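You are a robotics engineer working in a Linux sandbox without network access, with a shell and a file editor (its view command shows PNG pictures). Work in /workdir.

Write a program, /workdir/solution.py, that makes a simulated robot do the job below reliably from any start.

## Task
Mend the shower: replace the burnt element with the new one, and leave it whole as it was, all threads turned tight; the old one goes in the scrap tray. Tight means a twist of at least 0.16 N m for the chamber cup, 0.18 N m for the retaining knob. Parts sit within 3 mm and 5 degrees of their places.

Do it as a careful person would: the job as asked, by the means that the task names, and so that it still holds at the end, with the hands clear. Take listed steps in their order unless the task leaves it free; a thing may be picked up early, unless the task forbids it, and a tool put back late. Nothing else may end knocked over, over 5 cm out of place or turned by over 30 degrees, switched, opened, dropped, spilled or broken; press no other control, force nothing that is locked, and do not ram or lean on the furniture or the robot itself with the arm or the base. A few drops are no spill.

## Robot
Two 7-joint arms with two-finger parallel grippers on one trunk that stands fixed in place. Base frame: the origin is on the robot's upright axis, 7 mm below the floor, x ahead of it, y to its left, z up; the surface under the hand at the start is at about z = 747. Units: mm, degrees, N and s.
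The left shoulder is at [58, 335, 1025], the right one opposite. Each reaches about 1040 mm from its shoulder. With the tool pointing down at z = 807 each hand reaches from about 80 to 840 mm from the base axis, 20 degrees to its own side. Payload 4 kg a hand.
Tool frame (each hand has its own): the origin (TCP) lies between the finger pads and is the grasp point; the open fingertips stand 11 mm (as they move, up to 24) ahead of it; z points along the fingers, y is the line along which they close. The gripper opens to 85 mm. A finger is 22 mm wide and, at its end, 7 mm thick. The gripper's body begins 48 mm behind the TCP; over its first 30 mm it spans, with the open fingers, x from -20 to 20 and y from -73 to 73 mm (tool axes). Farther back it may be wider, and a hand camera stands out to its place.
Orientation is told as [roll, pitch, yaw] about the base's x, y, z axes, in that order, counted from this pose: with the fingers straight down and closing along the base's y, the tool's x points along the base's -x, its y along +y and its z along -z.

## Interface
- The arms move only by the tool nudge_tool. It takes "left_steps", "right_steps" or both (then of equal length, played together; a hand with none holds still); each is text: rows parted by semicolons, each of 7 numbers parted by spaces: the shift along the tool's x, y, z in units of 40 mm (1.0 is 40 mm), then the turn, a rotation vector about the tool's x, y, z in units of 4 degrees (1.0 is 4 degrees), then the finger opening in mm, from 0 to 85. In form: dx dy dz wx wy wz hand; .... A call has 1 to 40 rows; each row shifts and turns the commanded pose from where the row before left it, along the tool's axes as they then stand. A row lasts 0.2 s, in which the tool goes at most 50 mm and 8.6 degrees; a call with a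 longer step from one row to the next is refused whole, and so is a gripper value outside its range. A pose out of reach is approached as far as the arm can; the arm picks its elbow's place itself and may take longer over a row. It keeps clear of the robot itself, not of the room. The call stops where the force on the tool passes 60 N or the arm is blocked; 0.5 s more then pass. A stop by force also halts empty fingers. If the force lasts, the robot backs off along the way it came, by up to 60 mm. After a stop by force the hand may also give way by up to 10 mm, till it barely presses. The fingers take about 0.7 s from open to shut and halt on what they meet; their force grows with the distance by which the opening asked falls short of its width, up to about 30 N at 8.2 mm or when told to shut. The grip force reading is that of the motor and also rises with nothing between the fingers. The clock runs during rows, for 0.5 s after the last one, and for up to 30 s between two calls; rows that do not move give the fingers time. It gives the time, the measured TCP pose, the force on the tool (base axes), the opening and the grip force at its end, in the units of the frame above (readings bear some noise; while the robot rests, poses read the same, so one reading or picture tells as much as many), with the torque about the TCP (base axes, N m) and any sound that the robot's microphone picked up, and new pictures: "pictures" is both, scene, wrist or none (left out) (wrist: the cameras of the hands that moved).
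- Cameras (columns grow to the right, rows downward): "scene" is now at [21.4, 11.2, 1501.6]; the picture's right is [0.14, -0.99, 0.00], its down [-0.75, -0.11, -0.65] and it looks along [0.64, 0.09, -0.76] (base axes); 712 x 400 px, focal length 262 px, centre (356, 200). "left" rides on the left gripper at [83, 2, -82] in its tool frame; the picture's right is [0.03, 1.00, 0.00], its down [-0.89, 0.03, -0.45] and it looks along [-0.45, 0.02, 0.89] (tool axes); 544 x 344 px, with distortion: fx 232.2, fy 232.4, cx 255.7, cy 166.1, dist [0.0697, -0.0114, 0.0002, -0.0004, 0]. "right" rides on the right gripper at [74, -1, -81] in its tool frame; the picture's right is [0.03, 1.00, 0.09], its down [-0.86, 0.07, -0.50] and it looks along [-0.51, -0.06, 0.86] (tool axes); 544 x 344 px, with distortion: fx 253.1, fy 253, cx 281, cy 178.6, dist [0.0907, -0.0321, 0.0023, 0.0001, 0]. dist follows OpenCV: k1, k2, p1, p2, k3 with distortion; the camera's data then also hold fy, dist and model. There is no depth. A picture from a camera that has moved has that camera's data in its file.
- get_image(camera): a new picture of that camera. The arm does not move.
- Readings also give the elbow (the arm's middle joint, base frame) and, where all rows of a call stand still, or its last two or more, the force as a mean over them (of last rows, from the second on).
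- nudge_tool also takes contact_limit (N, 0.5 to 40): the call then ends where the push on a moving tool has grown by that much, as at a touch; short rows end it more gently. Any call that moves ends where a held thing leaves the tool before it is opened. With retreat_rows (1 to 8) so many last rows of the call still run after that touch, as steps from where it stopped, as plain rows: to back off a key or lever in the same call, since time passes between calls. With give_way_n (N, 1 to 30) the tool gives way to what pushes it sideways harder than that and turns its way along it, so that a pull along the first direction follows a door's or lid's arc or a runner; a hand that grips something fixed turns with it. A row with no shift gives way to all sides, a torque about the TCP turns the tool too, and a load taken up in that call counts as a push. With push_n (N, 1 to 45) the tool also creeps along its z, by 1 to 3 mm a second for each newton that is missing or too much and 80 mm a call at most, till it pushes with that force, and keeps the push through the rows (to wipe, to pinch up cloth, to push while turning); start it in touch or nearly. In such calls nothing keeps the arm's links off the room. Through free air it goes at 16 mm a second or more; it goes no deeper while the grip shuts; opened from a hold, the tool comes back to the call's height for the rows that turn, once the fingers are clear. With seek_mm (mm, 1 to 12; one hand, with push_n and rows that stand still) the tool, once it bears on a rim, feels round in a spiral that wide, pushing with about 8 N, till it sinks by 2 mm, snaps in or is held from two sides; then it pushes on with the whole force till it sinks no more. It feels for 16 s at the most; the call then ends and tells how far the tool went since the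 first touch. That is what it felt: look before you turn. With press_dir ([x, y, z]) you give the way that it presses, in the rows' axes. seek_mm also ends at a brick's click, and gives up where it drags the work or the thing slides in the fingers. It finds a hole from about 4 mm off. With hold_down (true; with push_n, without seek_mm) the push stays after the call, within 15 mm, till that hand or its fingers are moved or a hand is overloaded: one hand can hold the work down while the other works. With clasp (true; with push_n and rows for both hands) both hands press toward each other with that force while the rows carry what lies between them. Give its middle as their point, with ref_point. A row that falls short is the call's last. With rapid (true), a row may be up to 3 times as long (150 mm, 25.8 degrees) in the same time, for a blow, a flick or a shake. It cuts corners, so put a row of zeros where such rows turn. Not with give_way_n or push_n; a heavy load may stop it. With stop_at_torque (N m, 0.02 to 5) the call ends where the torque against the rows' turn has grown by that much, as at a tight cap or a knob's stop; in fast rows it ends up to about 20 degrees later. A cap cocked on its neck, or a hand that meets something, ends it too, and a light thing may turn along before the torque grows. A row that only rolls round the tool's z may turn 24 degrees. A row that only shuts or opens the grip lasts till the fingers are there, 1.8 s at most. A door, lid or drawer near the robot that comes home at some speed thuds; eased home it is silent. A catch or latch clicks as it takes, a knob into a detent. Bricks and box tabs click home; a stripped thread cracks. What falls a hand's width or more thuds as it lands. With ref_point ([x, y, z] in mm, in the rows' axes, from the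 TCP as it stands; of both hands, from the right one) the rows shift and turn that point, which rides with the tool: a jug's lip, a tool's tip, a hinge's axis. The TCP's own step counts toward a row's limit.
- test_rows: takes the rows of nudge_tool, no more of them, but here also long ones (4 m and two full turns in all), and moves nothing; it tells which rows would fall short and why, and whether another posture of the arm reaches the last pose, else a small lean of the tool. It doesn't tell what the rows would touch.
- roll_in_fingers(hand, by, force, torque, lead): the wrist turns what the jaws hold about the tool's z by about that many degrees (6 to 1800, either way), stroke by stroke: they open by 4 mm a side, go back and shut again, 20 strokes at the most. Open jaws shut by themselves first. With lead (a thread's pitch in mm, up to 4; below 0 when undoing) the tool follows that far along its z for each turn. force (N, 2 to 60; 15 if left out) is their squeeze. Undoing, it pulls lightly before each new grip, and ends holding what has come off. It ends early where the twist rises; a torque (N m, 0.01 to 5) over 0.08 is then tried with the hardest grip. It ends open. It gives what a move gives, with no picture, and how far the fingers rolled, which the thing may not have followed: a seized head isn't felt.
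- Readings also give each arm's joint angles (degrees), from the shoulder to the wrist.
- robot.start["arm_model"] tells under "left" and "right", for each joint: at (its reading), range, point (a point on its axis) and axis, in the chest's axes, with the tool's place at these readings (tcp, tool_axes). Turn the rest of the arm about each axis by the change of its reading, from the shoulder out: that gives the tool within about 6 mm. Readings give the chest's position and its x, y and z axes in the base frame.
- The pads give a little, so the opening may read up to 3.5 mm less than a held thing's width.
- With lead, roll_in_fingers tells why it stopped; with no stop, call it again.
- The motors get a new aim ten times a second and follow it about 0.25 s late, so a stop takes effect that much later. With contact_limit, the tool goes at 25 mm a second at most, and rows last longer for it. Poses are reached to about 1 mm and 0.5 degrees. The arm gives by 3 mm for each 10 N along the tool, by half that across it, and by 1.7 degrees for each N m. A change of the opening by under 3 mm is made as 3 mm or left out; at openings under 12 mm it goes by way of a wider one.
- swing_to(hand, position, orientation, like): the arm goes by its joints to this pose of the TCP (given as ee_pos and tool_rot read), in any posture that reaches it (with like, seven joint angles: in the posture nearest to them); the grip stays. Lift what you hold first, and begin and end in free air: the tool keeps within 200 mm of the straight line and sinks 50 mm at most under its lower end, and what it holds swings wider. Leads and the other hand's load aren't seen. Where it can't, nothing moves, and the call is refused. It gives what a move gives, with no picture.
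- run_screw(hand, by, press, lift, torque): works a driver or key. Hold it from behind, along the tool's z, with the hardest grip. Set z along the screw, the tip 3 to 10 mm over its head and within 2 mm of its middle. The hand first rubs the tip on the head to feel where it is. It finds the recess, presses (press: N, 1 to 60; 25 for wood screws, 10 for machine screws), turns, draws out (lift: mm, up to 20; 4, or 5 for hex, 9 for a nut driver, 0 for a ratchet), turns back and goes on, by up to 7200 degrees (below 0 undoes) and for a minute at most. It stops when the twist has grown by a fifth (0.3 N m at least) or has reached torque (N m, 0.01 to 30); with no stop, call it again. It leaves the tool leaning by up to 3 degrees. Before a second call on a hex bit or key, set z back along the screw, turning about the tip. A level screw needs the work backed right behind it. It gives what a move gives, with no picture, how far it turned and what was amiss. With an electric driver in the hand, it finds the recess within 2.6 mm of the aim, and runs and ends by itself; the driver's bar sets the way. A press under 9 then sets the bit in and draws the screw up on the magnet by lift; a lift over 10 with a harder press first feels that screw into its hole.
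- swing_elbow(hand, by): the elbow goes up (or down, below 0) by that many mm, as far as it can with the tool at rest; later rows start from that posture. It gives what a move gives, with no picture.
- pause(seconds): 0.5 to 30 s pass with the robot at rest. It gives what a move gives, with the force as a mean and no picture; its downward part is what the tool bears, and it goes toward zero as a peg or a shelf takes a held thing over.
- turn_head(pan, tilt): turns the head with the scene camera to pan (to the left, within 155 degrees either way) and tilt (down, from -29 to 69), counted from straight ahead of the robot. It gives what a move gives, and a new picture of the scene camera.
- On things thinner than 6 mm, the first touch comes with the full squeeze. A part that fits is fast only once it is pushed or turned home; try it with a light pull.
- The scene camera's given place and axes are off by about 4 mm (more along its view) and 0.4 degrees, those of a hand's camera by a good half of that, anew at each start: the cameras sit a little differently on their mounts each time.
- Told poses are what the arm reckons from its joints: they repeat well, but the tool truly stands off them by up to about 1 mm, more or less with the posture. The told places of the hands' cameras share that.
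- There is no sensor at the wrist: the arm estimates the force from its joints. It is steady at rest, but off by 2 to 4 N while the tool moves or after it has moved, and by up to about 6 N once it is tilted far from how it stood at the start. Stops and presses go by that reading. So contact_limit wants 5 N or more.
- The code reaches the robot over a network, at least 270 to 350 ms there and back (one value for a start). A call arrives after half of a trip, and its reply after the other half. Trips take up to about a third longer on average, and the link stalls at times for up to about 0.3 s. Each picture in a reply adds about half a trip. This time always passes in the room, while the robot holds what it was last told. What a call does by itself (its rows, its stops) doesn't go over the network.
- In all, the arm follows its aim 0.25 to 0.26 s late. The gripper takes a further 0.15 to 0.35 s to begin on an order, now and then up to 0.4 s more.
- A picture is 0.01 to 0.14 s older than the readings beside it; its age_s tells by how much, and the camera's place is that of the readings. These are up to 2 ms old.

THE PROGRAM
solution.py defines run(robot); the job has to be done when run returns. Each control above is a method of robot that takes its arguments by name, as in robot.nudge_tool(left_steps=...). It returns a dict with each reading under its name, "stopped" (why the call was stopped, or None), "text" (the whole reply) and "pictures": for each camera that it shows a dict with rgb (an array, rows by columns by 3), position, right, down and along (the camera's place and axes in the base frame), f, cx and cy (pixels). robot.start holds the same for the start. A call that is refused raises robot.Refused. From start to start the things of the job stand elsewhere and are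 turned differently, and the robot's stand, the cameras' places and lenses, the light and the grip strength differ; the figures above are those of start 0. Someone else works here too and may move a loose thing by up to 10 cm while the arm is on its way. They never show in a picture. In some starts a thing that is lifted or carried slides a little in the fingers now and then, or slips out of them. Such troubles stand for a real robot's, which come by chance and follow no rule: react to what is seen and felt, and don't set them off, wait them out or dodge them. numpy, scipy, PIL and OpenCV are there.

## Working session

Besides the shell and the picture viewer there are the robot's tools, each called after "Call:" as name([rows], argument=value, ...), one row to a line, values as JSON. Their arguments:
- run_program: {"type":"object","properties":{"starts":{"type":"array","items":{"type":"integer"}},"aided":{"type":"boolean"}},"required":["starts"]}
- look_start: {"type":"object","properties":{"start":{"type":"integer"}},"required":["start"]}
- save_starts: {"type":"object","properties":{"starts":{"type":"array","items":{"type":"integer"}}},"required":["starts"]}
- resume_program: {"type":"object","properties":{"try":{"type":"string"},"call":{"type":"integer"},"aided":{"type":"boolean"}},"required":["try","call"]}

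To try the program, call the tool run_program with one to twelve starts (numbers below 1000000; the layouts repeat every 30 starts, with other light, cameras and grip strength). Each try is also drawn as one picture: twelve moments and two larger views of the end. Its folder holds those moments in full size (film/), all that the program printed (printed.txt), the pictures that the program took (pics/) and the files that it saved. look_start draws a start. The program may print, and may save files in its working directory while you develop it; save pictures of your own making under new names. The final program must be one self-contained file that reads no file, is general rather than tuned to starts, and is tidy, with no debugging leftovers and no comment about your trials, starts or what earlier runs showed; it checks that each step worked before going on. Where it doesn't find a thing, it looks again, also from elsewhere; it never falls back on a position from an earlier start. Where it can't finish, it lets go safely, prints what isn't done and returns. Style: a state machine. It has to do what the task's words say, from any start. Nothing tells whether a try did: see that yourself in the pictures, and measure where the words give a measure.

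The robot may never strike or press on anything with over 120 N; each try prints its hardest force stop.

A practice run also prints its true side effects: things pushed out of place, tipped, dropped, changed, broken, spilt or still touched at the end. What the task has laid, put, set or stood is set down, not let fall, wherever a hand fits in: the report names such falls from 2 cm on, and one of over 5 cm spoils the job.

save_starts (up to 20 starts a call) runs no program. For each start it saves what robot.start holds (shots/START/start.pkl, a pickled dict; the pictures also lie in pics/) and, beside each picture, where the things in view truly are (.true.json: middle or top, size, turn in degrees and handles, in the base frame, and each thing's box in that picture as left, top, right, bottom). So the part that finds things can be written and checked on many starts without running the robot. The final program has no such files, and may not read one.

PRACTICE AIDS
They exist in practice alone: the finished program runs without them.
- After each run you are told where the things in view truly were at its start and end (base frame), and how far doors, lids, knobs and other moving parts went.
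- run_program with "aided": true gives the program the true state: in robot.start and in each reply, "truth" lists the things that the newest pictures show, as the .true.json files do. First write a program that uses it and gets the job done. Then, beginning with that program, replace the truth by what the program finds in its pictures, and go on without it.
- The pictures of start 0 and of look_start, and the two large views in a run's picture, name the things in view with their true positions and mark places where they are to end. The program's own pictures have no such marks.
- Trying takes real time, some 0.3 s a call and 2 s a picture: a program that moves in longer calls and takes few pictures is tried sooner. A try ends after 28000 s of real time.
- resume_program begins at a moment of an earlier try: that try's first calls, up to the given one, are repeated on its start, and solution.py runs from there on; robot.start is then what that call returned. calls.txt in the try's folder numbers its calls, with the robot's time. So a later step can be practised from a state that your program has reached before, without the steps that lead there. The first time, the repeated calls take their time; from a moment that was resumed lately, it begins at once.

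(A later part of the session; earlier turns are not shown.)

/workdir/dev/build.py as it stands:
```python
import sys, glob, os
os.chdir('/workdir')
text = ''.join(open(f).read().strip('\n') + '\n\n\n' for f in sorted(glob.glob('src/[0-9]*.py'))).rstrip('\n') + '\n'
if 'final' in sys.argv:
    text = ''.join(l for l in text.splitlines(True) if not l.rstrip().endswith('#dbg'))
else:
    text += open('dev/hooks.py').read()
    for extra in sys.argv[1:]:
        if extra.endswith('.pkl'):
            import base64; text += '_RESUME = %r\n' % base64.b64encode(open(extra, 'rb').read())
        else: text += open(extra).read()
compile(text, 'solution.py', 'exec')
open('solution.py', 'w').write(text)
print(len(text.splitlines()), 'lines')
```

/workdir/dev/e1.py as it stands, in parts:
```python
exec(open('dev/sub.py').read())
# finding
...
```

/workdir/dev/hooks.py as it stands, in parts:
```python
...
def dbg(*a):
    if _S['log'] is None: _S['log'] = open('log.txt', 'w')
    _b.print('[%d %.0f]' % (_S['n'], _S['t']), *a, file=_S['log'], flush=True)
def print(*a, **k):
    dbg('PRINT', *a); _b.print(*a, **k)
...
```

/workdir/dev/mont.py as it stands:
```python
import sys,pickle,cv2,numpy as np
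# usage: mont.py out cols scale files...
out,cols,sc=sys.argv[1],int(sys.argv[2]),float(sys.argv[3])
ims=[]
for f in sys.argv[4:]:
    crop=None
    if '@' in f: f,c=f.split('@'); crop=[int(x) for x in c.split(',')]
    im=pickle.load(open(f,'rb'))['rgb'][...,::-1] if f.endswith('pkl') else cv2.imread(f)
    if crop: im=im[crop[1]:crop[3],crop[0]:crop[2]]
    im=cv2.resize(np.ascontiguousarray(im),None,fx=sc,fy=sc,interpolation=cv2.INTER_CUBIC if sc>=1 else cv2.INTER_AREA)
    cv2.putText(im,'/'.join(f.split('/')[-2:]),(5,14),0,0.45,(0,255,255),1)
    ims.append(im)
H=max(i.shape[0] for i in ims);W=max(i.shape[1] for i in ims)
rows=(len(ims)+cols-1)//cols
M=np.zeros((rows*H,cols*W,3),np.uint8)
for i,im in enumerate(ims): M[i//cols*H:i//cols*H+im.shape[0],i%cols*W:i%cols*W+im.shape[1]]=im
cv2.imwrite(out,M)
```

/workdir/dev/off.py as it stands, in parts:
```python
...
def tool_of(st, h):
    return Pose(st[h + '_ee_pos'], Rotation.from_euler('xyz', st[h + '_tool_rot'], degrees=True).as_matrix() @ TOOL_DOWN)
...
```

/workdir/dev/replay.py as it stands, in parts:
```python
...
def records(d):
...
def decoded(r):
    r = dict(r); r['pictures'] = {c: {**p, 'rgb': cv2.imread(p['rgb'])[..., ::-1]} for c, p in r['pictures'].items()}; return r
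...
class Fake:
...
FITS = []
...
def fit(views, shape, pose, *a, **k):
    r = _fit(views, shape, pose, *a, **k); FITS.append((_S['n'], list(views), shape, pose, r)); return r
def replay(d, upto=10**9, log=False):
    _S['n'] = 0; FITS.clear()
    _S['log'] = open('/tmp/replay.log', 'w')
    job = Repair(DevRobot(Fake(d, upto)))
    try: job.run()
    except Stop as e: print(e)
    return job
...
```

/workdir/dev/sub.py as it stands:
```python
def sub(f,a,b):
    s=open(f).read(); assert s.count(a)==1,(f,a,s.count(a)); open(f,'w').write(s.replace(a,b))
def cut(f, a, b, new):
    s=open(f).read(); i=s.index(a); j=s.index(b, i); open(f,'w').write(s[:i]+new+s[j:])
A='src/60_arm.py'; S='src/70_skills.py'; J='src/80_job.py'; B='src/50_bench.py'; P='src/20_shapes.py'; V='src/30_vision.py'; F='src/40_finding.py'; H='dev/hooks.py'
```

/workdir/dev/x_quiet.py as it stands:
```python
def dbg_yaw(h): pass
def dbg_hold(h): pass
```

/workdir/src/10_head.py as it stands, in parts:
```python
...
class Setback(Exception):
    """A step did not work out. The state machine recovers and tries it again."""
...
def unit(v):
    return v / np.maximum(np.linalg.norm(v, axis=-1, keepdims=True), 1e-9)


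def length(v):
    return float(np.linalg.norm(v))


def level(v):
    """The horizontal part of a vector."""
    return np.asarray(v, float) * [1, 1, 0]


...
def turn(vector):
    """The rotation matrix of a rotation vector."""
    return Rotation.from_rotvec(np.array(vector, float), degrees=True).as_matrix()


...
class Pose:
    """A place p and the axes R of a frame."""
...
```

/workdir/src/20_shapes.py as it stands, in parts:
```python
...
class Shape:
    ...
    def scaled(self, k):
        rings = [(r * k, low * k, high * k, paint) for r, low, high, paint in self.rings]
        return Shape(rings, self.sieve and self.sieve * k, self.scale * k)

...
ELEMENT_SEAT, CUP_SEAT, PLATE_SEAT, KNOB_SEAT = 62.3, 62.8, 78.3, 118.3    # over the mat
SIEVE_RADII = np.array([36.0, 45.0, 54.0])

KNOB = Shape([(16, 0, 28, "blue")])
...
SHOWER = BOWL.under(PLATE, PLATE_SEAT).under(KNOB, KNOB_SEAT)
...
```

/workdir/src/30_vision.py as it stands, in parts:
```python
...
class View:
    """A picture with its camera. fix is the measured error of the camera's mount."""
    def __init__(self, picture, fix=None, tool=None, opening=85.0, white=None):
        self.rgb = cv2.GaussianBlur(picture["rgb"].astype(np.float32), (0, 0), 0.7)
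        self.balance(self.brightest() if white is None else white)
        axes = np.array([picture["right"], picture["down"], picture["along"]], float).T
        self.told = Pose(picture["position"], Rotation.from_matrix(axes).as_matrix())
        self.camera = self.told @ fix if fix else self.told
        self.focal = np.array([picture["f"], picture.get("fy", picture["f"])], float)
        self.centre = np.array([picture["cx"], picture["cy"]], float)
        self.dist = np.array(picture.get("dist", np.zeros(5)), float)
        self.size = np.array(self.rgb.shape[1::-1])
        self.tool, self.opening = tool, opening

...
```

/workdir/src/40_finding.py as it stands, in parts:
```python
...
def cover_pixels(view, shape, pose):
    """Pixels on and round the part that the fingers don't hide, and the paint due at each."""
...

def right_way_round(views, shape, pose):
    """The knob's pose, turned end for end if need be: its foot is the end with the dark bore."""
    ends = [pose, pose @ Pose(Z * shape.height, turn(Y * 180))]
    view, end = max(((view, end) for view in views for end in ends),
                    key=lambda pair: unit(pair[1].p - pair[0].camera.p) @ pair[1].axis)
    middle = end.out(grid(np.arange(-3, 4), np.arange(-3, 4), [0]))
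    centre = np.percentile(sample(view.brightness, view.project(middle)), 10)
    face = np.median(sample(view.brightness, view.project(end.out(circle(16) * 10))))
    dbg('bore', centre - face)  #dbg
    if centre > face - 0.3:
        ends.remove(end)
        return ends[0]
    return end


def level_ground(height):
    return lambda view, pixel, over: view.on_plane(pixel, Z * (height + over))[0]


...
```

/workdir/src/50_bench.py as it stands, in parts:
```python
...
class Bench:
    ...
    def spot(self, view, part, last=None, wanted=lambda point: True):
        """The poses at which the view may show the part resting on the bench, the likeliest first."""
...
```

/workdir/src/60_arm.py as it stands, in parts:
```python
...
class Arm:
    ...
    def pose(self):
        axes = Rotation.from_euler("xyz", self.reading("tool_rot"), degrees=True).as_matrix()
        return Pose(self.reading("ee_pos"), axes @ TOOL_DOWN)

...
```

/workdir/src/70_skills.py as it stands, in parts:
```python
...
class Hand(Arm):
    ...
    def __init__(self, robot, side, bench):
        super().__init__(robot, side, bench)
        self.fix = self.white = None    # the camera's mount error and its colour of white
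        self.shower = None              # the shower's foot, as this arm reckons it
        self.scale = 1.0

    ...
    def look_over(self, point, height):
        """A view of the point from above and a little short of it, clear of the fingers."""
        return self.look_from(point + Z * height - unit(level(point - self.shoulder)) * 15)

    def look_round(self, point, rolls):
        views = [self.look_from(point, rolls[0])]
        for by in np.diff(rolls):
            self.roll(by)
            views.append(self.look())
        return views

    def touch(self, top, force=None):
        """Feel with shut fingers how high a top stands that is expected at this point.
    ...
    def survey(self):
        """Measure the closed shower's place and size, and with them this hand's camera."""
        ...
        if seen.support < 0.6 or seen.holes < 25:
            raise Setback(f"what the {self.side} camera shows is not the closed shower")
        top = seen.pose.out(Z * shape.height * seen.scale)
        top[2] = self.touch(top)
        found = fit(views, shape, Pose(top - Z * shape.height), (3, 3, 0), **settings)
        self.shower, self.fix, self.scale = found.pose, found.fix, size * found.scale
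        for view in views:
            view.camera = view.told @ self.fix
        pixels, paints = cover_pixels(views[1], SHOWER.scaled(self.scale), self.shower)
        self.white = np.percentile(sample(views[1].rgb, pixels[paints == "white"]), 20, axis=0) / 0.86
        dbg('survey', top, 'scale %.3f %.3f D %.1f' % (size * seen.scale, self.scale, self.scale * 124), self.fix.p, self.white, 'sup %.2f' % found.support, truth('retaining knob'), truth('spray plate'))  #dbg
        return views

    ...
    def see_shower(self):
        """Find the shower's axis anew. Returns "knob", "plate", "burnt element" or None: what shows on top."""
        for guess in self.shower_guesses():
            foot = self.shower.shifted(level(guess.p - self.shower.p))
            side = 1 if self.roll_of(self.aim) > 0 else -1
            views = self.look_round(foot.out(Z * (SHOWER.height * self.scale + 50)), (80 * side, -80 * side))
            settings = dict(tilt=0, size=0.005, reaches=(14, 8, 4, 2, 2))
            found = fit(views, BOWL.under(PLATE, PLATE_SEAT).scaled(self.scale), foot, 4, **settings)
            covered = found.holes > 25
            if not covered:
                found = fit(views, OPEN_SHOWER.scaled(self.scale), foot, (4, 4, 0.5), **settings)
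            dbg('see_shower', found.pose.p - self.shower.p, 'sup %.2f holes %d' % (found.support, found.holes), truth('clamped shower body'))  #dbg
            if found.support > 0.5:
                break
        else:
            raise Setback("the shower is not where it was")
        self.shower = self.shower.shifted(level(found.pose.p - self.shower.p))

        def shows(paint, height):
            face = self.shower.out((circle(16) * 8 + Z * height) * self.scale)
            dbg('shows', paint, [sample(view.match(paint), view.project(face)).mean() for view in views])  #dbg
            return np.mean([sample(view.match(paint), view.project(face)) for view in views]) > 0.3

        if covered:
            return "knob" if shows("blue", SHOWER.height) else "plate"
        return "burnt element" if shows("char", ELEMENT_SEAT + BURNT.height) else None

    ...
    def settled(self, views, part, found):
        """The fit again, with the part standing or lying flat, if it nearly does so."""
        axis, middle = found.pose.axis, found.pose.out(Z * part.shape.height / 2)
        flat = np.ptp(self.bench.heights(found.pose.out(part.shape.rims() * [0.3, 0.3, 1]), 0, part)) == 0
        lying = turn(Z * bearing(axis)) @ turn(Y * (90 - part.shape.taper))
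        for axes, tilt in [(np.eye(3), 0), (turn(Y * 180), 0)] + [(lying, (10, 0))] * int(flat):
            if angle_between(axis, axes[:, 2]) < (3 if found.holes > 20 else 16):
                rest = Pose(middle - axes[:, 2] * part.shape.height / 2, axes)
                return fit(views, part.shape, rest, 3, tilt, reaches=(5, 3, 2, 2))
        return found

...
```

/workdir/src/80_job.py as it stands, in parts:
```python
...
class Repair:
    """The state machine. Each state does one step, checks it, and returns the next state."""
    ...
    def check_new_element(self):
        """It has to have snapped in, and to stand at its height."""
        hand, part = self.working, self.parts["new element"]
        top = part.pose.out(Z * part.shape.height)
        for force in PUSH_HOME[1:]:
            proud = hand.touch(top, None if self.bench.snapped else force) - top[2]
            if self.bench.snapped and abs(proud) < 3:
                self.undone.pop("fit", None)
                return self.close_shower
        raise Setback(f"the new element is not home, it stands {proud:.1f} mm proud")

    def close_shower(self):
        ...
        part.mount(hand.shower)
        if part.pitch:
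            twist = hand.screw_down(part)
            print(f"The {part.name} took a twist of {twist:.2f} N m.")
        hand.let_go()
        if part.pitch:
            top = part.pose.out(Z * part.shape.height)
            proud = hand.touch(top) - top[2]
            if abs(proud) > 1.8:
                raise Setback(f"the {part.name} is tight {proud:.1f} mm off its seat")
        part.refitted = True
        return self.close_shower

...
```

```bash
cd /workdir && python3 - <<'EOF'
exec(open('dev/sub.py').read())
sub(F, '''def right_way_round(''', '''def triangulate(views, poses):
    """A thing's pose, its size and the error of the camera's mount, from the pose that each view alone gives it.

    One view can't tell a small, near thing from a large, far one; together they can.
    """
    def misses(values):
        place, size, shift = values[:3], values[3], values[4:]
        gaps = [view.camera.out(shift) + (pose.p - view.camera.p) * size - place for view, pose in zip(views, poses)]
        return np.r_[np.ravel(gaps) / 0.7, shift / 2.5, (size - 1) / 0.06]

    best = least_squares(misses, np.r_[poses[0].p, 1, 0, 0, 0]).x
    return Pose(best[:3]), best[3], Pose(best[4:])


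def right_way_round(''')
cut(S, '''        self.fix = self.white = None
        foot = self.bench.shower''', '''        pixels, paints = cover_pixels(views[1]''', '''        self.fix, self.white, foot = Pose(np.zeros(3)), None, self.bench.shower

        def sighting(view):
            guesses = spot(view, SHOWER, level_ground(foot.p[2]), foot)
            if not guesses:
                raise Setback(f"the {self.side} camera does not show the shower")
            return fit([view], SHOWER, Pose(guesses[0].p), 10, 0, reaches=(14, 8, 4, 2)).pose

        def correct_mount(fix):
            self.fix = self.fix @ fix
            for view in views:
                view.camera = view.camera @ fix

        views = [self.look_over(foot.out(Z * SHOWER.height), 100)]
        foot = sighting(views[0])
        views += self.look_round(foot.out(Z * (SHOWER.height + 55)), (0, 120, -120))
        rough, size, fix = triangulate(views, [foot, *map(sighting, views[1:])])
        correct_mount(fix)
        shape = SHOWER.scaled(size)
        settings = dict(tilt=0, size=0.04, mount=(2.5, 0.3), reaches=(10, 5, 3, 2, 2))
        seen = fit(views, shape, rough, (5, 5, 8), **settings)
        dbg('triangulated', rough.p, '%.3f' % size, fix.p, 'sup %.2f holes %d' % (seen.support, seen.holes))  #dbg
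        if seen.support < 0.6 or seen.holes < 25:
            raise Setback(f"what the {self.side} camera shows is not the closed shower")
        top = seen.pose.out(Z * shape.height * seen.scale)
        top[2] = self.touch(top)
        found = fit(views, shape, Pose(top - Z * shape.height), (3, 3, 0), **settings)
        self.shower, self.scale = found.pose, size * found.scale
        correct_mount(found.fix)
''')
sub(V, '''        self.told = Pose(picture["position"], Rotation.from_matrix(axes).as_matrix())
        self.camera = self.told @ fix if fix else self.told
''', '''        told = Pose(picture["position"], Rotation.from_matrix(axes).as_matrix())
        self.camera = told @ fix if fix else told
''')
sub(J, "if abs(proud) > 1.8:", "if not -5 < proud < 2.5:")
sub(J, "abs(proud) < 3:", "abs(proud) < 4:")
EOF
grep -n "told" src/*; cat > dev/tsv.py <<'EOF'
# survey offline: recorded pictures, extra mount error
exec(open('/workdir/dev/replay.py').read())
import re
from multiprocessing import Pool
EXTRA = float(sys.argv[1])
def one(d):
    rec = records(d); log = open(d + '/log.txt').read()
    tops = [(int(m.group(1)), np.array(m.group(2).split(), float), float(m.group(3))) for m in re.finditer(r'\[(\d+) \d+\] survey \[([^\]]*)\] scale \S+ (\S+)', log)]
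    out = []; rng = np.random.default_rng(int(d.split('start')[1]))
    st = {}; V = []
    for n, (name, k, r) in enumerate(rec[:tops[-1][0]]):
        st = {**st, **r}
        if name == 'get_image': V.append((n, list(r['pictures'])[0], dict(st)))
    first = np.array(re.search(r'bench \[([^\]]*)\]', log).group(1).split(), float)
    for n, top, sc in tops[-2:]:
        vs = [v for v in V if v[0] < n][-4:]; side = vs[0][1]
        job = Repair(Fake(d, 0)); h = [h for h in job.hands if h.side == side][0]
        job.bench.shower = Pose(first)
        err = Pose(unit(rng.normal(size=3)) * EXTRA, turn(rng.normal(size=3) * 0.05 * EXTRA))
        views = [View(decoded(s)['pictures'][side], err, tool_of(s, side), 85.0) for _, _, s in vs]
        h.look_over = lambda *a: views[0]; h.look_round = lambda *a: views[1:]
        pre = []
        h.touch = lambda t: (pre.append(t[2] - top[2]), top[2])[1]
        try:
            h.survey(); r = FITS[-1][-1]
            out.append('%s xy %.1f dz %.1f ds %.3f sup %.2f h %d' % (side[0], length(level(h.shower.p - top)), pre[0], h.scale - sc, r.support, r.holes))
        except Setback as e: out.append('FAIL %s' % e)
    return d.split('/')[-1] + ' ' + ' | '.join(out)
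if __name__ == '__main__':
    ds = [d for g in sys.argv[2:] for d in sorted(glob.glob('/workdir/runs/' + g))]
    with Pool(os.cpu_count()) as p:
        for l in p.imap(one, ds): _b.print(l)
EOF
nproc; time OMP_NUM_THREADS=1 python3 dev/tsv.py 0 '043_*'; time OMP_NUM_THREADS=1 python3 dev/tsv.py 5 '043_*' '037_*'
```

```text
src/30_vision.py:36:        told = Pose(picture["position"], Rotation.from_matrix(axes).as_matrix())
src/30_vision.py:37:        self.camera = told @ fix if fix else told
2
043_start198 l xy 0.0 dz -2.4 ds 0.000 sup 0.94 h 45 | r xy 0.0 dz -2.5 ds -0.000 sup 0.89 h 57
043_start204 l xy 0.0 dz 3.0 ds -0.000 sup 0.95 h 60 | r xy 0.1 dz -0.9 ds 0.001 sup 0.95 h 59
043_start205 l xy 0.1 dz -4.6 ds -0.000 sup 0.91 h 61 | r xy 0.0 dz -3.2 ds 0.001 sup 0.92 h 49
043_start206 l xy 0.0 dz 1.1 ds 0.000 sup 0.95 h 61 | r xy 0.0 dz 0.9 ds -0.000 sup 0.93 h 60
043_start207 l xy 0.1 dz 2.8 ds -0.000 sup 0.90 h 58 | r xy 0.0 dz -0.9 ds -0.001 sup 0.90 h 31
043_start208 l xy 0.3 dz -2.1 ds 0.001 sup 0.90 h 54 | r xy 0.0 dz -6.5 ds 0.001 sup 0.91 h 59
043_start209 l xy 0.0 dz -0.7 ds 0.000 sup 0.99 h 61 | r xy 0.0 dz -0.3 ds 0.000 sup 0.94 h 60
043_start210 l xy 0.0 dz 2.2 ds 0.000 sup 0.93 h 58 | r xy 0.4 dz 3.2 ds -0.000 sup 0.93 h 59
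043_start211 l xy 0.5 dz -2.2 ds -0.001 sup 0.94 h 62 | r xy 0.1 dz -2.3 ds -0.000 sup 0.93 h 60
043_start212 l xy 0.0 dz -2.8 ds 0.001 sup 0.91 h 60 | r xy 0.0 dz 1.5 ds -0.000 sup 0.88 h 59
043_start213 l xy 0.1 dz 4.0 ds -0.000 sup 0.91 h 46 | r xy 0.0 dz -0.8 ds -0.000 sup 0.91 h 56
043_start214 l xy 0.3 dz 2.9 ds 0.000 sup 0.91 h 55 | r xy 0.0 dz 4.8 ds 0.000 sup 0.92 h 33
043_start198 l xy 0.0 dz -6.5 ds -0.001 sup 0.93 h 45 | r xy 0.0 dz -3.6 ds -0.001 sup 0.90 h 57
043_start204 l xy 0.0 dz -0.7 ds -0.001 sup 0.94 h 60 | r xy 0.1 dz 0.4 ds 0.003 sup 0.94 h 59
043_start205 l xy 0.1 dz -6.4 ds -0.000 sup 0.90 h 61 | r xy 0.0 dz -1.6 ds -0.000 sup 0.92 h 49
043_start206 l xy 0.0 dz -2.9 ds -0.000 sup 0.95 h 61 | r xy 0.0 dz -1.0 ds -0.000 sup 0.92 h 60
043_start207 l xy 0.1 dz 0.2 ds 0.000 sup 0.90 h 58 | r xy 0.0 dz 3.0 ds 0.002 sup 0.90 h 31
043_start208 l xy 0.3 dz -0.7 ds 0.002 sup 0.90 h 54 | r xy 0.0 dz -8.9 ds 0.001 sup 0.91 h 59
043_start209 l xy 0.0 dz 2.6 ds 0.001 sup 0.99 h 61 | r xy 0.0 dz -3.8 ds 0.000 sup 0.94 h 60
043_start210 l xy 0.0 dz 1.3 ds -0.000 sup 0.93 h 58 | r xy 0.4 dz 5.4 ds -0.000 sup 0.93 h 59
043_start211 l xy 0.5 dz 0.4 ds 0.001 sup 0.94 h 62 | r xy 0.1 dz 1.7 ds 0.001 sup 0.93 h 60
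043_start212 l xy 0.0 dz -7.3 ds 0.000 sup 0.91 h 60 | r xy 0.0 dz 3.3 ds -0.001 sup 0.89 h 59
043_start213 l xy 0.2 dz 2.8 ds -0.001 sup 0.91 h 46 | r xy 0.0 dz 1.3 ds -0.000 sup 0.90 h 56
043_start214 l xy 0.3 dz 0.9 ds 0.000 sup 0.91 h 55 | r xy 0.0 dz 0.7 ds -0.001 sup 0.91 h 33
037_start192 l xy 0.0 dz 3.0 ds -0.000 sup 0.90 h 58 | r xy 0.0 dz 2.6 ds 0.001 sup 0.86 h 46
037_start193 l xy 0.8 dz -7.6 ds -0.001 sup 0.92 h 59 | r xy 0.1 dz -1.4 ds -0.000 sup 0.95 h 55
037_start194 l xy 0.0 dz 0.7 ds 0.000 sup 0.92 h 56 | r xy 0.1 dz 0.1 ds 0.000 sup 0.91 h 56
037_start195 l xy 0.0 dz 0.2 ds 0.001 sup 0.89 h 60 | r xy 0.0 dz 0.9 ds -0.000 sup 0.93 h 60
037_start196 l xy 0.0 dz -6.1 ds -0.000 sup 0.88 h 52 | r xy 0.0 dz 5.9 ds -0.000 sup 0.92 h 53
037_start197 l xy 0.0 dz -2.1 ds -0.000 sup 0.91 h 51 | r xy 0.0 dz 6.2 ds 0.001 sup 0.89 h 59
037_start198 l xy 0.0 dz -4.0 ds -0.001 sup 0.92 h 48 | r xy 0.0 dz -0.4 ds -0.000 sup 0.88 h 57
037_start199 l xy 0.0 dz 4.0 ds -0.000 sup 0.89 h 57 | r xy 0.0 dz 4.6 ds -0.000 sup 0.92 h 57
037_start200 l xy 0.3 dz 4.4 ds 0.000 sup 0.93 h 55 | r xy 0.1 dz 4.2 ds 0.002 sup 0.93 h 50
037_start201 l xy 0.0 dz 2.9 ds 0.001 sup 0.88 h 59 | r xy 0.0 dz -0.3 ds -0.003 sup 0.87 h 41
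037_start202 l xy 0.0 dz 1.7 ds -0.000 sup 0.96 h 59 | r xy 0.4 dz -5.1 ds -0.000 sup 0.94 h 61
037_start203 l xy 0.0 dz -3.7 ds -0.003 sup 0.91 h 51 | r xy 0.2 dz -1.3 ds 0.002 sup 0.95 h 59
real	0m24.880s
user	0m47.218s
sys	0m1.689s

real	0m50.699s
user	1m36.652s
sys	0m3.331s
```

```bash
cd /workdir && for r in runs/0[234][0-9]_*; do awk -v r=$(basename $r) '/see_shower/{for(i=1;i<=NF;i++) if($i=="holes" && $(i+1)>3 && $(i+1)<40) printf "%s:%s ", r, $(i+1)} /came along/{if($5>6 && $5<35) printf "%s:ca%s ", r, $5} /measure (plate|cover)/{for(i=1;i<=NF;i++) if($i=="holes" && $(i+1)<33) printf "%s:m%s ", r, $(i+1)}' $r/log.txt 2>/dev/null; done; echo; ls runs/043_start207/pics/*right.png | head -6 | tr '\n' ' '; python3 dev/mont.py pics/m.png 3 1 $(ls runs/043_start207/pics/*right.png | sed -n 3,5p) $(ls runs/043_start214/pics/*right.png | sed -n 3,5p)
```

```text
021_start26:ca29.0 021_start8:ca30.0 022_start102:ca28.0 023_start106:m32 023_start113:ca27.0 031_start134:m20 031_start134:m20 031_start134:m20 031_start134:m15 031_start134:m15 031_start134:m15 031_start134:m14 031_start134:m13 031_start134:m14 031_start134:m14 031_start134:m16 031_start134:m15 031_start134:m16 031_start134:m15 031_start134:m15 031_start134:m16 031_start134:m15 031_start134:m0 031_start134:m0 031_start134:m17 031_start134:m16 031_start134:m17 031_start134:m16 031_start134:m16 031_start134:m16 031_start134:m16 031_start134:m16 031_start134:m14 031_start134:m16 031_start134:m13 031_start134:m17 031_start134:m1 031_start134:m0 031_start134:m16 031_start134:m17 031_start134:m14 031_start134:m16 031_start134:m16 031_start134:m14 031_start134:m14 031_start134:m16 031_start134:m14 031_start134:m15 031_start134:m14 031_start134:m18 031_start134:m1 031_start134:m1 031_start134:m0 031_start134:m0 031_start134:m1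 031_start134:m2 031_start134:m14 031_start134:m16 031_start134:m15 031_start134:m16 031_start134:m15 031_start134:m15 031_start134:m16 031_start134:m17 031_start134:m14 031_start134:m16 031_start134:m16 031_start134:m16 031_start134:m0 031_start134:m1 031_start134:m16 031_start134:m16 031_start134:m15 031_start134:m16 031_start134:m15 031_start134:m14 031_start134:m13 031_start134:m16 031_start134:m14 031_start134:m18 031_start134:m14 031_start134:m15 031_start134:m0 031_start134:m0 031_start134:m0 031_start134:m0 031_start134:m0 031_start134:m0 031_start134:m15 031_start134:m18 031_start134:m15 031_start134:m16 031_start134:m16 031_start134:m16 031_start134:m14 031_start134:m17 031_start134:m13 031_start134:m14 031_start134:m14 031_start134:m16 031_start134:m0 031_start134:m0 031_start134:m13 031_start134:m16 031_start134:m14 031_start134:m15 031_start134:m15 031_start134:m16 031_start134:m12 031_start134:m15 031_start134:m16 031_start134:m16 031_start134:m15 031_start134:m18 031_start134:m1 031_start134:m0 031_start134:m15 031_start134:m15 031_start134:m15 031_start134:m15 031_start134:m14 031_start134:m15 031_start134:m14 031_start134:m15 031_start134:m17 031_start134:m17 031_start134:m13 031_start134:m16 031_start139:m14 031_start139:m14 031_start139:m13 031_start139:m15 031_start139:m15 031_start139:m15 031_start139:m13 031_start139:m16 031_start139:m0 031_start139:m0 031_start139:m0 031_start139:m0 031_start139:m0 031_start139:m0 031_start139:m13 031_start139:m16 031_start139:m14 031_start139:m15 031_start139:m15 031_start139:m15 031_start139:m13 031_start139:m15 031_start139:m12 031_start139:m14 031_start139:m12 031_start139:m16 031_start139:m15 031_start139:m14 031_start139:m0 031_start139:m0 031_start139:m0 031_start139:m0 031_start139:m0 031_start139:m0 031_start139:m14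 031_start139:m14 031_start139:m12 031_start139:m16 031_start139:m13 031_start139:m15 031_start139:m13 031_start139:m16 031_start139:m12 031_start139:m14 031_start139:m14 031_start139:m13 031_start139:m14 031_start139:m14 031_start139:m0 031_start139:m0 031_start139:m0 031_start139:m0 031_start139:m0 031_start139:m0 031_start139:m14 031_start139:m14 031_start139:m14 031_start139:m15 031_start139:m14 031_start139:m17 031_start139:m12 031_start139:m16 031_start139:m13 031_start139:m13 031_start139:m12 031_start139:m14 031_start139:m13 031_start139:m15 031_start139:m0 031_start139:m0 031_start139:m0 031_start139:m0 031_start139:m0 031_start139:m0 031_start139:m14 031_start139:m14 031_start139:m13 031_start139:m18 031_start139:m13 031_start139:m16 031_start139:m12 031_start139:m14 031_start139:m1 031_start139:m0 031_start139:m0 031_start139:m0 031_start139:m0 031_start139:m0 031_start139:m14 031_start139:m14 031_start139:m12 031_start139:m15 031_start139:m13 031_start139:m15 031_start139:m0 031_start139:m14 031_start139:m18 031_start139:m12 031_start139:m14 031_start139:m12 031_start139:m13 031_start139:m14 031_start139:m17 031_start139:m0 031_start139:m0 031_start139:m0 031_start139:m0 031_start139:m0 031_start139:m0 031_start139:m13 031_start139:m15 031_start139:m14 031_start139:m17 031_start139:m15 031_start139:m15 031_start139:m0 031_start139:m14 031_start139:m15 031_start139:m14 031_start139:m14 031_start139:m12 031_start139:m14 031_start139:m15 031_start139:m14 031_start139:m0 031_start139:m0 031_start139:m0 031_start139:m0 031_start139:m0 031_start139:m0 031_start139:m15 031_start139:m14 031_start139:m13 031_start139:m17 031_start139:m12 031_start139:m15 032_start143:ca30.0 032_start161:ca25.0 033_start146:m0 033_start146:m0 033_start146:m0 033_start146:m0 033_start146:m0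 033_start146:m0 033_start146:m0 033_start146:m0 034_start146:m0 034_start146:m0 034_start146:m0 034_start146:m0 034_start146:m0 034_start146:m0 034_start146:m0 034_start146:m0 034_start146:m0 035_start161:m0 035_start161:m0 035_start161:m0 035_start161:m0 035_start161:m0 037_start195:ca33.0 037_start201:ca8.0 037_start203:ca25.0 
runs/043_start207/pics/000_right.png runs/043_start207/pics/028_right.png runs/043_start207/pics/031_right.png runs/043_start207/pics/033_right.png runs/043_start207/pics/036_right.png runs/043_start207/pics/047_right.png 
```

View /workdir/pics/m.png

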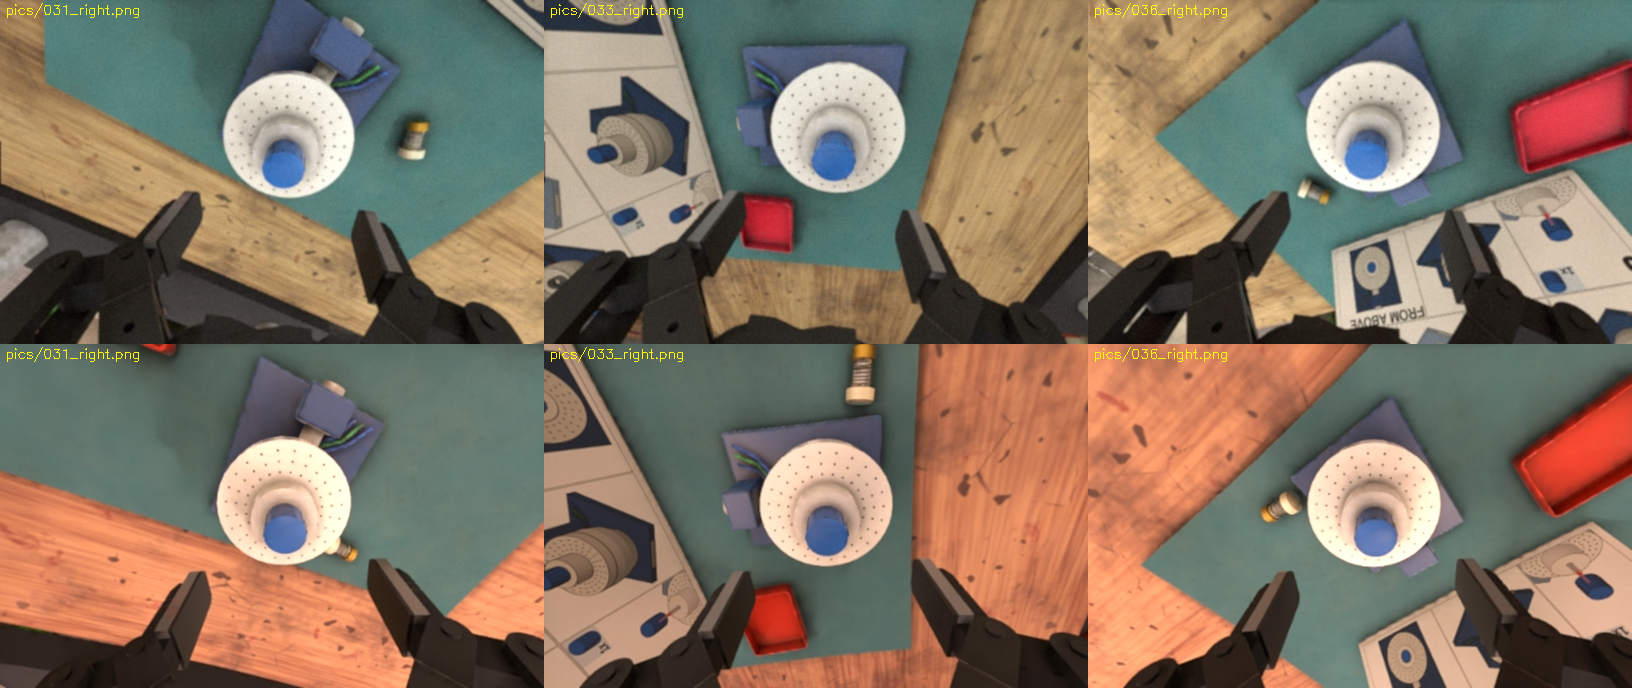

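```bash
cd /workdir && cat > dev/marg.py <<'EOF'
import glob, re, sys, numpy as np, collections
D = collections.defaultdict(list)
for g in sys.argv[1:]:
  for d in sorted(glob.glob('/workdir/runs/' + g)):
    n = d.split('start')[1]
    for l in open(d + '/log.txt'):
        if ']   . ' in l: continue
        l = l.split('] ', 1)[1]
        f = [float(x) for x in re.findall(r'-?\d+\.?\d*(?:e-?\d+)?', l.replace('float32', '').split('T:')[0])]
        if l.startswith('shut'): D['shut ' + l.split()[1]].append((f[0], n))
        elif l.startswith('set_down'): D['set_down'].append((f[0], n))
        elif l.startswith('see_shower'): D['see sup'].append((f[3], n)); D['see shift'].append((np.hypot(f[0], f[1]), n)); D['see holes %s' % (f[4] > 15)].append((f[4], n))
        elif l.startswith('shows'): D['shows %s %s' % (l.split()[1], np.mean(f) > 0.3)].append((np.mean(f), n))
        elif l.startswith('came'): D['came %s' % (f[0] > 15)].append((f[0], n))
        elif l.startswith('measure'): D['sup ' + l.split()[1]].append((f[6], n)); D['like ' + l.split()[1]].append((np.mean(f[8:10]), n))
        elif l.startswith('tray'): D['tray'].append((np.linalg.norm(np.sort(f[3:5]) - [50, 63]), n))
        elif l.startswith('bore'): D['bore'].append((f[0], n))
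        elif l.startswith('unscrew'): D['rise %s' % (f[1] > 6)].append((f[1], n))
        elif l.startswith('survey'): D['survey sup'].append((f[-1], n))
        elif l.startswith('bench'): D['mat half'].append((min(f[7:9]), n)); D['leaflet gap'].append((f[9], n))
for k in sorted(D):
    v = sorted(D[k]); s = lambda a: ' '.join('%.2f(%s)' % x for x in a)
    print('%-18s n=%d med %.2f  low %s  high %s' % (k, len(v), v[len(v) // 2][0], s(v[:3]), s(v[-3:])))
EOF
python3 dev/marg.py '036_*' '037_start19[2-79]' '037_start2*' '043_*'
```

```text
bore               n=16 med -0.01  low -0.04(189) -0.04(193) -0.03(209)  high 0.01(186) 0.01(191) 0.03(200)
came False         n=15 med 4.00  low 2.00(180) 2.00(194) 2.00(209)  high 6.00(193) 6.00(196) 8.00(201)
came True          n=20 med 42.00  low 25.00(203) 33.00(195) 40.00(204)  high 43.00(188) 43.00(211) 43.00(213)
leaflet gap        n=71 med 207.00  low 178.00(200) 180.00(187) 186.00(187)  high 230.00(206) 231.00(205) 237.00(199)
like cover         n=21 med 0.78  low 0.67(213) 0.70(183) 0.70(208)  high 0.82(188) 0.83(206) 0.83(202)
like cup           n=36 med 0.65  low 0.55(199) 0.58(191) 0.61(209)  high 0.71(201) 0.73(198) 0.73(184)
like knob          n=16 med 0.64  low 0.48(196) 0.52(194) 0.56(201)  high 0.68(193) 0.68(180) 0.69(189)
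like new           n=133 med 0.60  low 0.35(206) 0.40(214) 0.42(213)  high 0.69(181) 0.70(210) 0.70(210)
like plate         n=16 med 0.81  low 0.66(209) 0.75(196) 0.78(200)  high 0.88(180) 0.89(210) 0.90(191)
mat half           n=71 med 261.74  low 247.79(209) 247.95(212) 248.25(190)  high 278.83(195) 279.99(210) 281.23(202)
rise False         n=211 med 0.00  low -0.10(180) -0.10(182) -0.10(184)  high 0.10(209) 0.10(210) 0.10(212)
rise True          n=71 med 8.80  low 7.50(197) 7.50(209) 7.90(196)  high 9.90(189) 9.90(205) 9.90(209)
see holes False    n=213 med 0.00  low 0.00(180) 0.00(180) 0.00(180)  high 0.00(214) 0.00(214) 0.00(214)
see holes True     n=100 med 57.00  low 40.00(214) 42.00(207) 45.00(207)  high 60.00(209) 60.00(209) 61.00(189)
see shift          n=313 med 0.19  low 0.00(194) 0.00(210) 0.01(210)  high 0.89(189) 1.15(186) 1.33(202)
see sup            n=313 med 1.00  low 0.96(197) 0.98(205) 0.98(209)  high 1.00(214) 1.00(214) 1.01(193)
set_down           n=183 med 0.50  low -3.30(214) -2.60(208) -2.20(209)  high 6.40(180) 6.90(212) 8.40(201)
shows blue False   n=30 med 0.00  low 0.00(200) 0.00(209) 0.00(200)  high 0.00(184) 0.00(199) 0.00(193)
shows blue True    n=70 med 0.86  low 0.56(207) 0.61(207) 0.66(194)  high 0.95(188) 0.95(189) 0.95(189)
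shows char False   n=143 med 0.01  low 0.00(190) 0.00(213) 0.00(185)  high 0.13(213) 0.14(214) 0.15(187)
shows char True    n=70 med 0.78  low 0.56(183) 0.60(200) 0.62(205)  high 0.92(199) 0.92(214) 0.94(209)
shut burnt         n=35 med -0.90  low -1.60(201) -1.30(182) -1.30(212)  high -0.30(200) -0.10(202) -0.10(214)
shut cover         n=42 med -0.40  low -1.60(211) -1.40(181) -1.40(181)  high -0.10(197) 0.00(183) 0.00(183)
shut cup           n=108 med 0.20  low -1.10(198) -1.00(201) -1.00(201)  high 0.90(209) 1.20(210) 1.20(210)
shut knob          n=67 med -0.70  low -1.60(211) -1.60(212) -1.50(182)  high -0.10(210) -0.10(210) 0.10(202)
shut new           n=132 med -0.60  low -1.50(184) -1.40(207) -1.40(213)  high 0.80(208) 0.90(189) 1.30(214)
shut plate         n=47 med -0.90  low -2.60(198) -2.10(180) -2.10(180)  high -0.10(199) 0.00(189) 0.00(189)
sup cover          n=21 med 0.88  low 0.81(214) 0.82(208) 0.84(211)  high 0.91(190) 0.93(183) 0.96(185)
sup cup            n=36 med 0.89  low 0.68(205) 0.78(191) 0.78(209)  high 0.93(196) 0.93(209) 0.96(198)
sup knob           n=16 med 0.90  low 0.69(209) 0.79(180) 0.80(206)  high 0.93(200) 0.94(191) 0.95(196)
sup new            n=133 med 0.82  low 0.45(206) 0.60(188) 0.65(186)  high 0.90(199) 0.91(205) 0.91(214)
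sup plate          n=16 med 0.90  low 0.77(209) 0.86(189) 0.86(196)  high 0.93(194) 0.95(210) 0.96(200)
survey sup         n=71 med 0.92  low 0.86(192) 0.87(180) 0.87(201)  high 0.97(209) 0.98(191) 0.99(209)
tray               n=141 med 2.59  low 0.30(197) 0.39(214) 0.45(194)  high 6.17(187) 6.33(201) 7.33(210)
```

```bash
cd /workdir && python3 - <<'EOF'
exec(open('dev/sub.py').read())
sub(P, '''SIEVE_RADII = np.array([36.0, 45.0, 54.0])
''', '''SIEVE_RADII = np.array([36.0, 45.0, 54.0])     # of the circles of spray holes
FEW_HOLES = 15                                  # so many dark dots may match those circles by chance
''')
sub(S, "seen.holes < 25", "seen.holes < FEW_HOLES")
sub(S, "found.holes > 25", "found.holes > FEW_HOLES")
sub(J, "found.holes > 20", "found.holes > FEW_HOLES")
EOF
python3 dev/build.py dev/x_quiet.py
```

```text
1952 lines
```

Call:
run_program(starts=[215,216,217,218,219,220,221,222,223,224,225,226])

```text
start 215: the program ran to its end; ended at 1042 s after 421 calls; force stops 0; side effects: none; picture: runs/044_start215/film.png
truly, at the start (base frame, mm): spray plate middle [665.0, -74.0, 834.0], turned -84.0 degrees; new element middle [629.0, -207.0, 754.0], turned 154.0 degrees; retaining knob middle [665.0, -74.0, 866.0], turned -84.0 degrees; scrap tray top [767.0, 182.0, 746.0], turned -19.0 degrees; clamped shower body middle [684.0, -72.0, 779.0], turned -84.0 degrees
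truly, at the end (base frame, mm): spray plate middle [665.0, -74.0, 834.0], turned -129.0 degrees; retaining knob middle [665.0, -73.0, 866.0], turned 40.0 degrees; burnt element middle [762.0, 182.0, 768.0], turned -113.0 degrees; scrap tray top [767.0, 182.0, 746.0], turned -19.0 degrees
The cup took a twist of 0.59 N m.
The knob took a twist of 0.52 N m.
The shower is mended.
t=1042 calls=421

start 216: the program ran to its end; ended at 1035 s after 415 calls; force stops 0; side effects: none; picture: runs/044_start216/film.png
truly, at the start (base frame, mm): spray plate middle [694.0, -49.0, 846.0], turned -67.0 degrees; new element middle [575.0, -214.0, 753.0], turned -170.0 degrees; retaining knob middle [694.0, -49.0, 879.0], turned -67.0 degrees; scrap tray top [765.0, 205.0, 756.0], turned 58.0 degrees
truly, at the end (base frame, mm): spray plate middle [695.0, -49.0, 846.0], turned -106.0 degrees; chamber cup middle [694.0, -49.0, 849.0], turned -6.0 degrees; retaining knob middle [694.0, -49.0, 879.0], turned 133.0 degrees; burnt element middle [758.0, 210.0, 778.0], turned -60.0 degrees; scrap tray top [766.0, 205.0, 756.0], turned 58.0 degrees
The cup took a twist of 0.53 N m.
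The knob took a twist of 0.41 N m.
The shower is mended.
t=1035 calls=415

start 217: the program ran to its end; ended at 1010 s after 373 calls; force stops 0; side effects: none; picture: runs/044_start217/film.png
truly, at the start (base frame, mm): spray plate middle [666.0, -18.0, 853.0], turned -78.0 degrees; new element middle [525.0, -170.0, 757.0], turned 162.0 degrees; retaining knob middle [666.0, -18.0, 887.0], turned -78.0 degrees; scrap tray top [735.0, 222.0, 759.0], turned 180.0 degrees; clamped shower body middle [687.0, -13.0, 794.0], turned -78.0 degrees
truly, at the end (base frame, mm): spray plate middle [666.0, -17.0, 853.0], turned -68.0 degrees; new element middle [666.0, -18.0, 840.0], turned 144.0 degrees; chamber cup middle [666.0, -18.0, 856.0], turned 162.0 degrees; retaining knob middle [666.0, -18.0, 887.0], turned -179.0 degrees; burnt element middle [732.0, 222.0, 782.0], turned -2.0 degrees; scrap tray top [736.0, 222.0, 759.0], turned 180.0 degrees
The cup took a twist of 0.56 N m.
The knob took a twist of 0.50 N m.
The shower is mended.
t=1010 calls=373

start 218: the program ran to its end; ended at 504 s after 200 calls; force stops 0; side effects: none; picture: runs/044_start218/film.png
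truly, at the start (base frame, mm): spray plate middle [674.0, 50.0, 846.0], turned -108.0 degrees; new element middle [597.0, -125.0, 756.0], turned -114.0 degrees; retaining knob middle [674.0, 50.0, 883.0], turned -108.0 degrees; scrap tray top [785.0, 286.0, 746.0], turned -7.0 degrees; clamped shower body middle [695.0, 43.0, 783.0], turned -108.0 degrees; scrap tray middle [785.0, 286.0, 753.0], turned -7.0 degrees
truly, at the end (base frame, mm): spray plate middle [674.0, 50.0, 846.0], turned -80.0 degrees; retaining knob middle [674.0, 50.0, 883.0], turned -87.0 degrees; burnt element middle [786.0, 286.0, 770.0], turned 15.0 degrees; scrap tray top [785.0, 286.0, 746.0], turned -7.0 degrees
The cover took a twist of 0.42 N m.
The shower is mended.
t=503 calls=200

start 219: the program ran to its end; ended at 1236 s after 476 calls; force stops 0; side effects: none; picture: runs/044_start219/film.png
truly, at the start (base frame, mm): spray plate middle [636.0, -45.0, 839.0], turned -76.0 degrees; new element middle [484.0, -208.0, 744.0], turned 166.0 degrees; retaining knob middle [636.0, -45.0, 873.0], turned -76.0 degrees; scrap tray top [706.0, 186.0, 746.0], turned 85.0 degrees; clamped shower body middle [656.0, -40.0, 781.0], turned -76.0 degrees
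truly, at the end (base frame, mm): spray plate middle [635.0, -46.0, 839.0], turned -103.0 degrees; retaining knob middle [636.0, -46.0, 873.0], turned -29.0 degrees; burnt element middle [705.0, 186.0, 769.0], turned -106.0 degrees; scrap tray top [706.0, 186.0, 746.0], turned 85.0 degrees
close_shower: the cup does not find its way in
The cup took a twist of 0.64 N m.
close_shower: the plate does not find its way in
close_shower: the fingers missed the plate
The knob took a twist of 0.51 N m.
The shower is mended.
t=1236 calls=476

start 220: the program ran to its end; ended at 1059 s after 436 calls; force stops 0; side effects: none; picture: runs/044_start220/film.png
truly, at the start (base frame, mm): spray plate middle [642.0, -81.0, 853.0], turned -70.0 degrees; new element middle [598.0, -318.0, 773.0], turned -169.0 degrees; retaining knob middle [642.0, -81.0, 885.0], turned -70.0 degrees; scrap tray top [764.0, 147.0, 764.0], turned 34.0 degrees; clamped shower body middle [661.0, -74.0, 797.0], turned -70.0 degrees
truly, at the end (base frame, mm): spray plate middle [643.0, -82.0, 853.0], turned -136.0 degrees; chamber cup middle [643.0, -81.0, 856.0], turned 96.0 degrees; retaining knob middle [643.0, -81.0, 885.0], turned 37.0 degrees; burnt element middle [767.0, 146.0, 785.0], turned -178.0 degrees; scrap tray top [764.0, 147.0, 764.0], turned 34.0 degrees
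stand_new_element: the new element slipped out of the fingers
The cup took a twist of 0.53 N m.
The knob took a twist of 0.47 N m.
The shower is mended.
t=1058 calls=436

start 221: the program ran to its end; ended at 529 s after 208 calls; force stops 0; side effects: none; picture: runs/044_start221/film.png
truly, at the start (base frame, mm): spray plate middle [656.0, -22.0, 846.0], turned -83.0 degrees; new element middle [664.0, -204.0, 762.0], turned -154.0 degrees; retaining knob middle [656.0, -22.0, 879.0], turned -83.0 degrees; scrap tray top [788.0, 213.0, 752.0], turned 95.0 degrees; clamped shower body middle [677.0, -19.0, 787.0], turned -83.0 degrees
truly, at the end (base frame, mm): spray plate middle [656.0, -22.0, 846.0], turned 169.0 degrees; retaining knob middle [656.0, -22.0, 879.0], turned 163.0 degrees; burnt element middle [787.0, 212.0, 775.0], turned -10.0 degrees; scrap tray top [788.0, 213.0, 752.0], turned 95.0 degrees
The cover took a twist of 0.55 N m.
The shower is mended.
t=529 calls=208

start 222: the program ran to its end; ended at 985 s after 381 calls; force stops 0; side effects: none; picture: runs/044_start222/film.png
truly, at the start (base frame, mm): spray plate middle [624.0, 31.0, 844.0], turned -77.0 degrees; new element middle [573.0, -208.0, 761.0], turned -82.0 degrees; retaining knob middle [624.0, 31.0, 877.0], turned -77.0 degrees; scrap tray top [725.0, 265.0, 752.0], turned -130.0 degrees; clamped shower body middle [644.0, 35.0, 786.0], turned -77.0 degrees
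truly, at the end (base frame, mm): spray plate middle [624.0, 30.0, 844.0], turned -77.0 degrees; retaining knob middle [624.0, 30.0, 877.0], turned 58.0 degrees; burnt element middle [724.0, 265.0, 774.0], turned 164.0 degrees; scrap tray top [725.0, 265.0, 752.0], turned -130.0 degrees; scrap tray middle [725.0, 265.0, 759.0], turned -130.0 degrees
The cup took a twist of 0.69 N m.
The knob took a twist of 0.50 N m.
The shower is mended.
t=985 calls=381

start 223: the program ran to its end; ended at 1177 s after 474 calls; force stops 0; side effects: none; picture: runs/044_start223/film.png
truly, at the start (base frame, mm): spray plate middle [680.0, -33.0, 859.0], turned -95.0 degrees; new element middle [733.0, -178.0, 775.0], turned -122.0 degrees; retaining knob middle [680.0, -33.0, 893.0], turned -95.0 degrees; scrap tray top [777.0, 211.0, 765.0], turned -176.0 degrees
truly, at the end (base frame, mm): spray plate middle [680.0, -31.0, 859.0], turned -139.0 degrees; new element middle [681.0, -32.0, 846.0], turned -80.0 degrees; retaining knob middle [681.0, -32.0, 893.0], turned -91.0 degrees; burnt element middle [783.0, 212.0, 788.0], turned 71.0 degrees; scrap tray top [777.0, 212.0, 765.0], turned -176.0 degrees
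The cup took a twist of 0.66 N m.
The knob took a twist of 0.45 N m.
The shower is mended.
t=1177 calls=474

start 224: the program ran to its end; ended at 540 s after 231 calls; force stops 0; side effects: none; picture: runs/044_start224/film.png
truly, at the start (base frame, mm): spray plate middle [629.0, 70.0, 848.0], turned -102.0 degrees; new element middle [598.0, -82.0, 769.0], turned -10.0 degrees; retaining knob middle [629.0, 70.0, 880.0], turned -102.0 degrees; scrap tray top [737.0, 274.0, 760.0], turned -11.0 degrees; clamped shower body middle [649.0, 66.0, 792.0], turned -102.0 degrees
truly, at the end (base frame, mm): spray plate middle [630.0, 71.0, 848.0], turned -80.0 degrees; retaining knob middle [629.0, 70.0, 880.0], turned -94.0 degrees; burnt element middle [736.0, 273.0, 781.0], turned 64.0 degrees; scrap tray top [737.0, 274.0, 760.0], turned -11.0 degrees; scrap tray middle [737.0, 274.0, 767.0], turned -11.0 degrees
The cover took a twist of 0.55 N m.
The shower is mended.
t=540 calls=231

start 225: the program ran to its end; ended at 502 s after 211 calls; force stops 0; side effects: none; picture: runs/044_start225/film.png
truly, at the start (base frame, mm): spray plate middle [602.0, 11.0, 849.0], turned -80.0 degrees; new element middle [649.0, -226.0, 760.0], turned -87.0 degrees; retaining knob middle [602.0, 11.0, 885.0], turned -80.0 degrees; scrap tray top [729.0, 215.0, 750.0], turned 78.0 degrees; clamped shower body middle [623.0, 14.0, 787.0], turned -80.0 degrees
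truly, at the end (base frame, mm): spray plate middle [602.0, 10.0, 849.0], turned -177.0 degrees; retaining knob middle [602.0, 10.0, 885.0], turned 179.0 degrees; burnt element middle [728.0, 214.0, 774.0], turned 10.0 degrees; scrap tray top [729.0, 215.0, 750.0], turned 78.0 degrees
The cover took a twist of 0.51 N m.
The shower is mended.
t=502 calls=211

start 226: the program ran to its end; ended at 974 s after 393 calls; force stops 0; side effects: none; picture: runs/044_start226/film.png
truly, at the start (base frame, mm): spray plate middle [628.0, -26.0, 839.0], turned -79.0 degrees; new element middle [700.0, -160.0, 758.0], turned -129.0 degrees; retaining knob middle [628.0, -26.0, 872.0], turned -79.0 degrees; scrap tray top [760.0, 223.0, 749.0], turned -62.0 degrees; clamped shower body middle [648.0, -22.0, 783.0], turned -79.0 degrees
truly, at the end (base frame, mm): spray plate middle [627.0, -27.0, 839.0], turned -114.0 degrees; new element middle [628.0, -26.0, 827.0], turned -73.0 degrees; chamber cup middle [628.0, -26.0, 843.0], turned 117.0 degrees; retaining knob middle [628.0, -26.0, 872.0], turned 79.0 degrees; burnt element middle [760.0, 224.0, 771.0], turned 71.0 degrees; scrap tray top [760.0, 223.0, 749.0], turned -62.0 degrees
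The cup took a twist of 0.43 N m.
The knob took a twist of 0.40 N m.
The shower is mended.
t=974 calls=393
```

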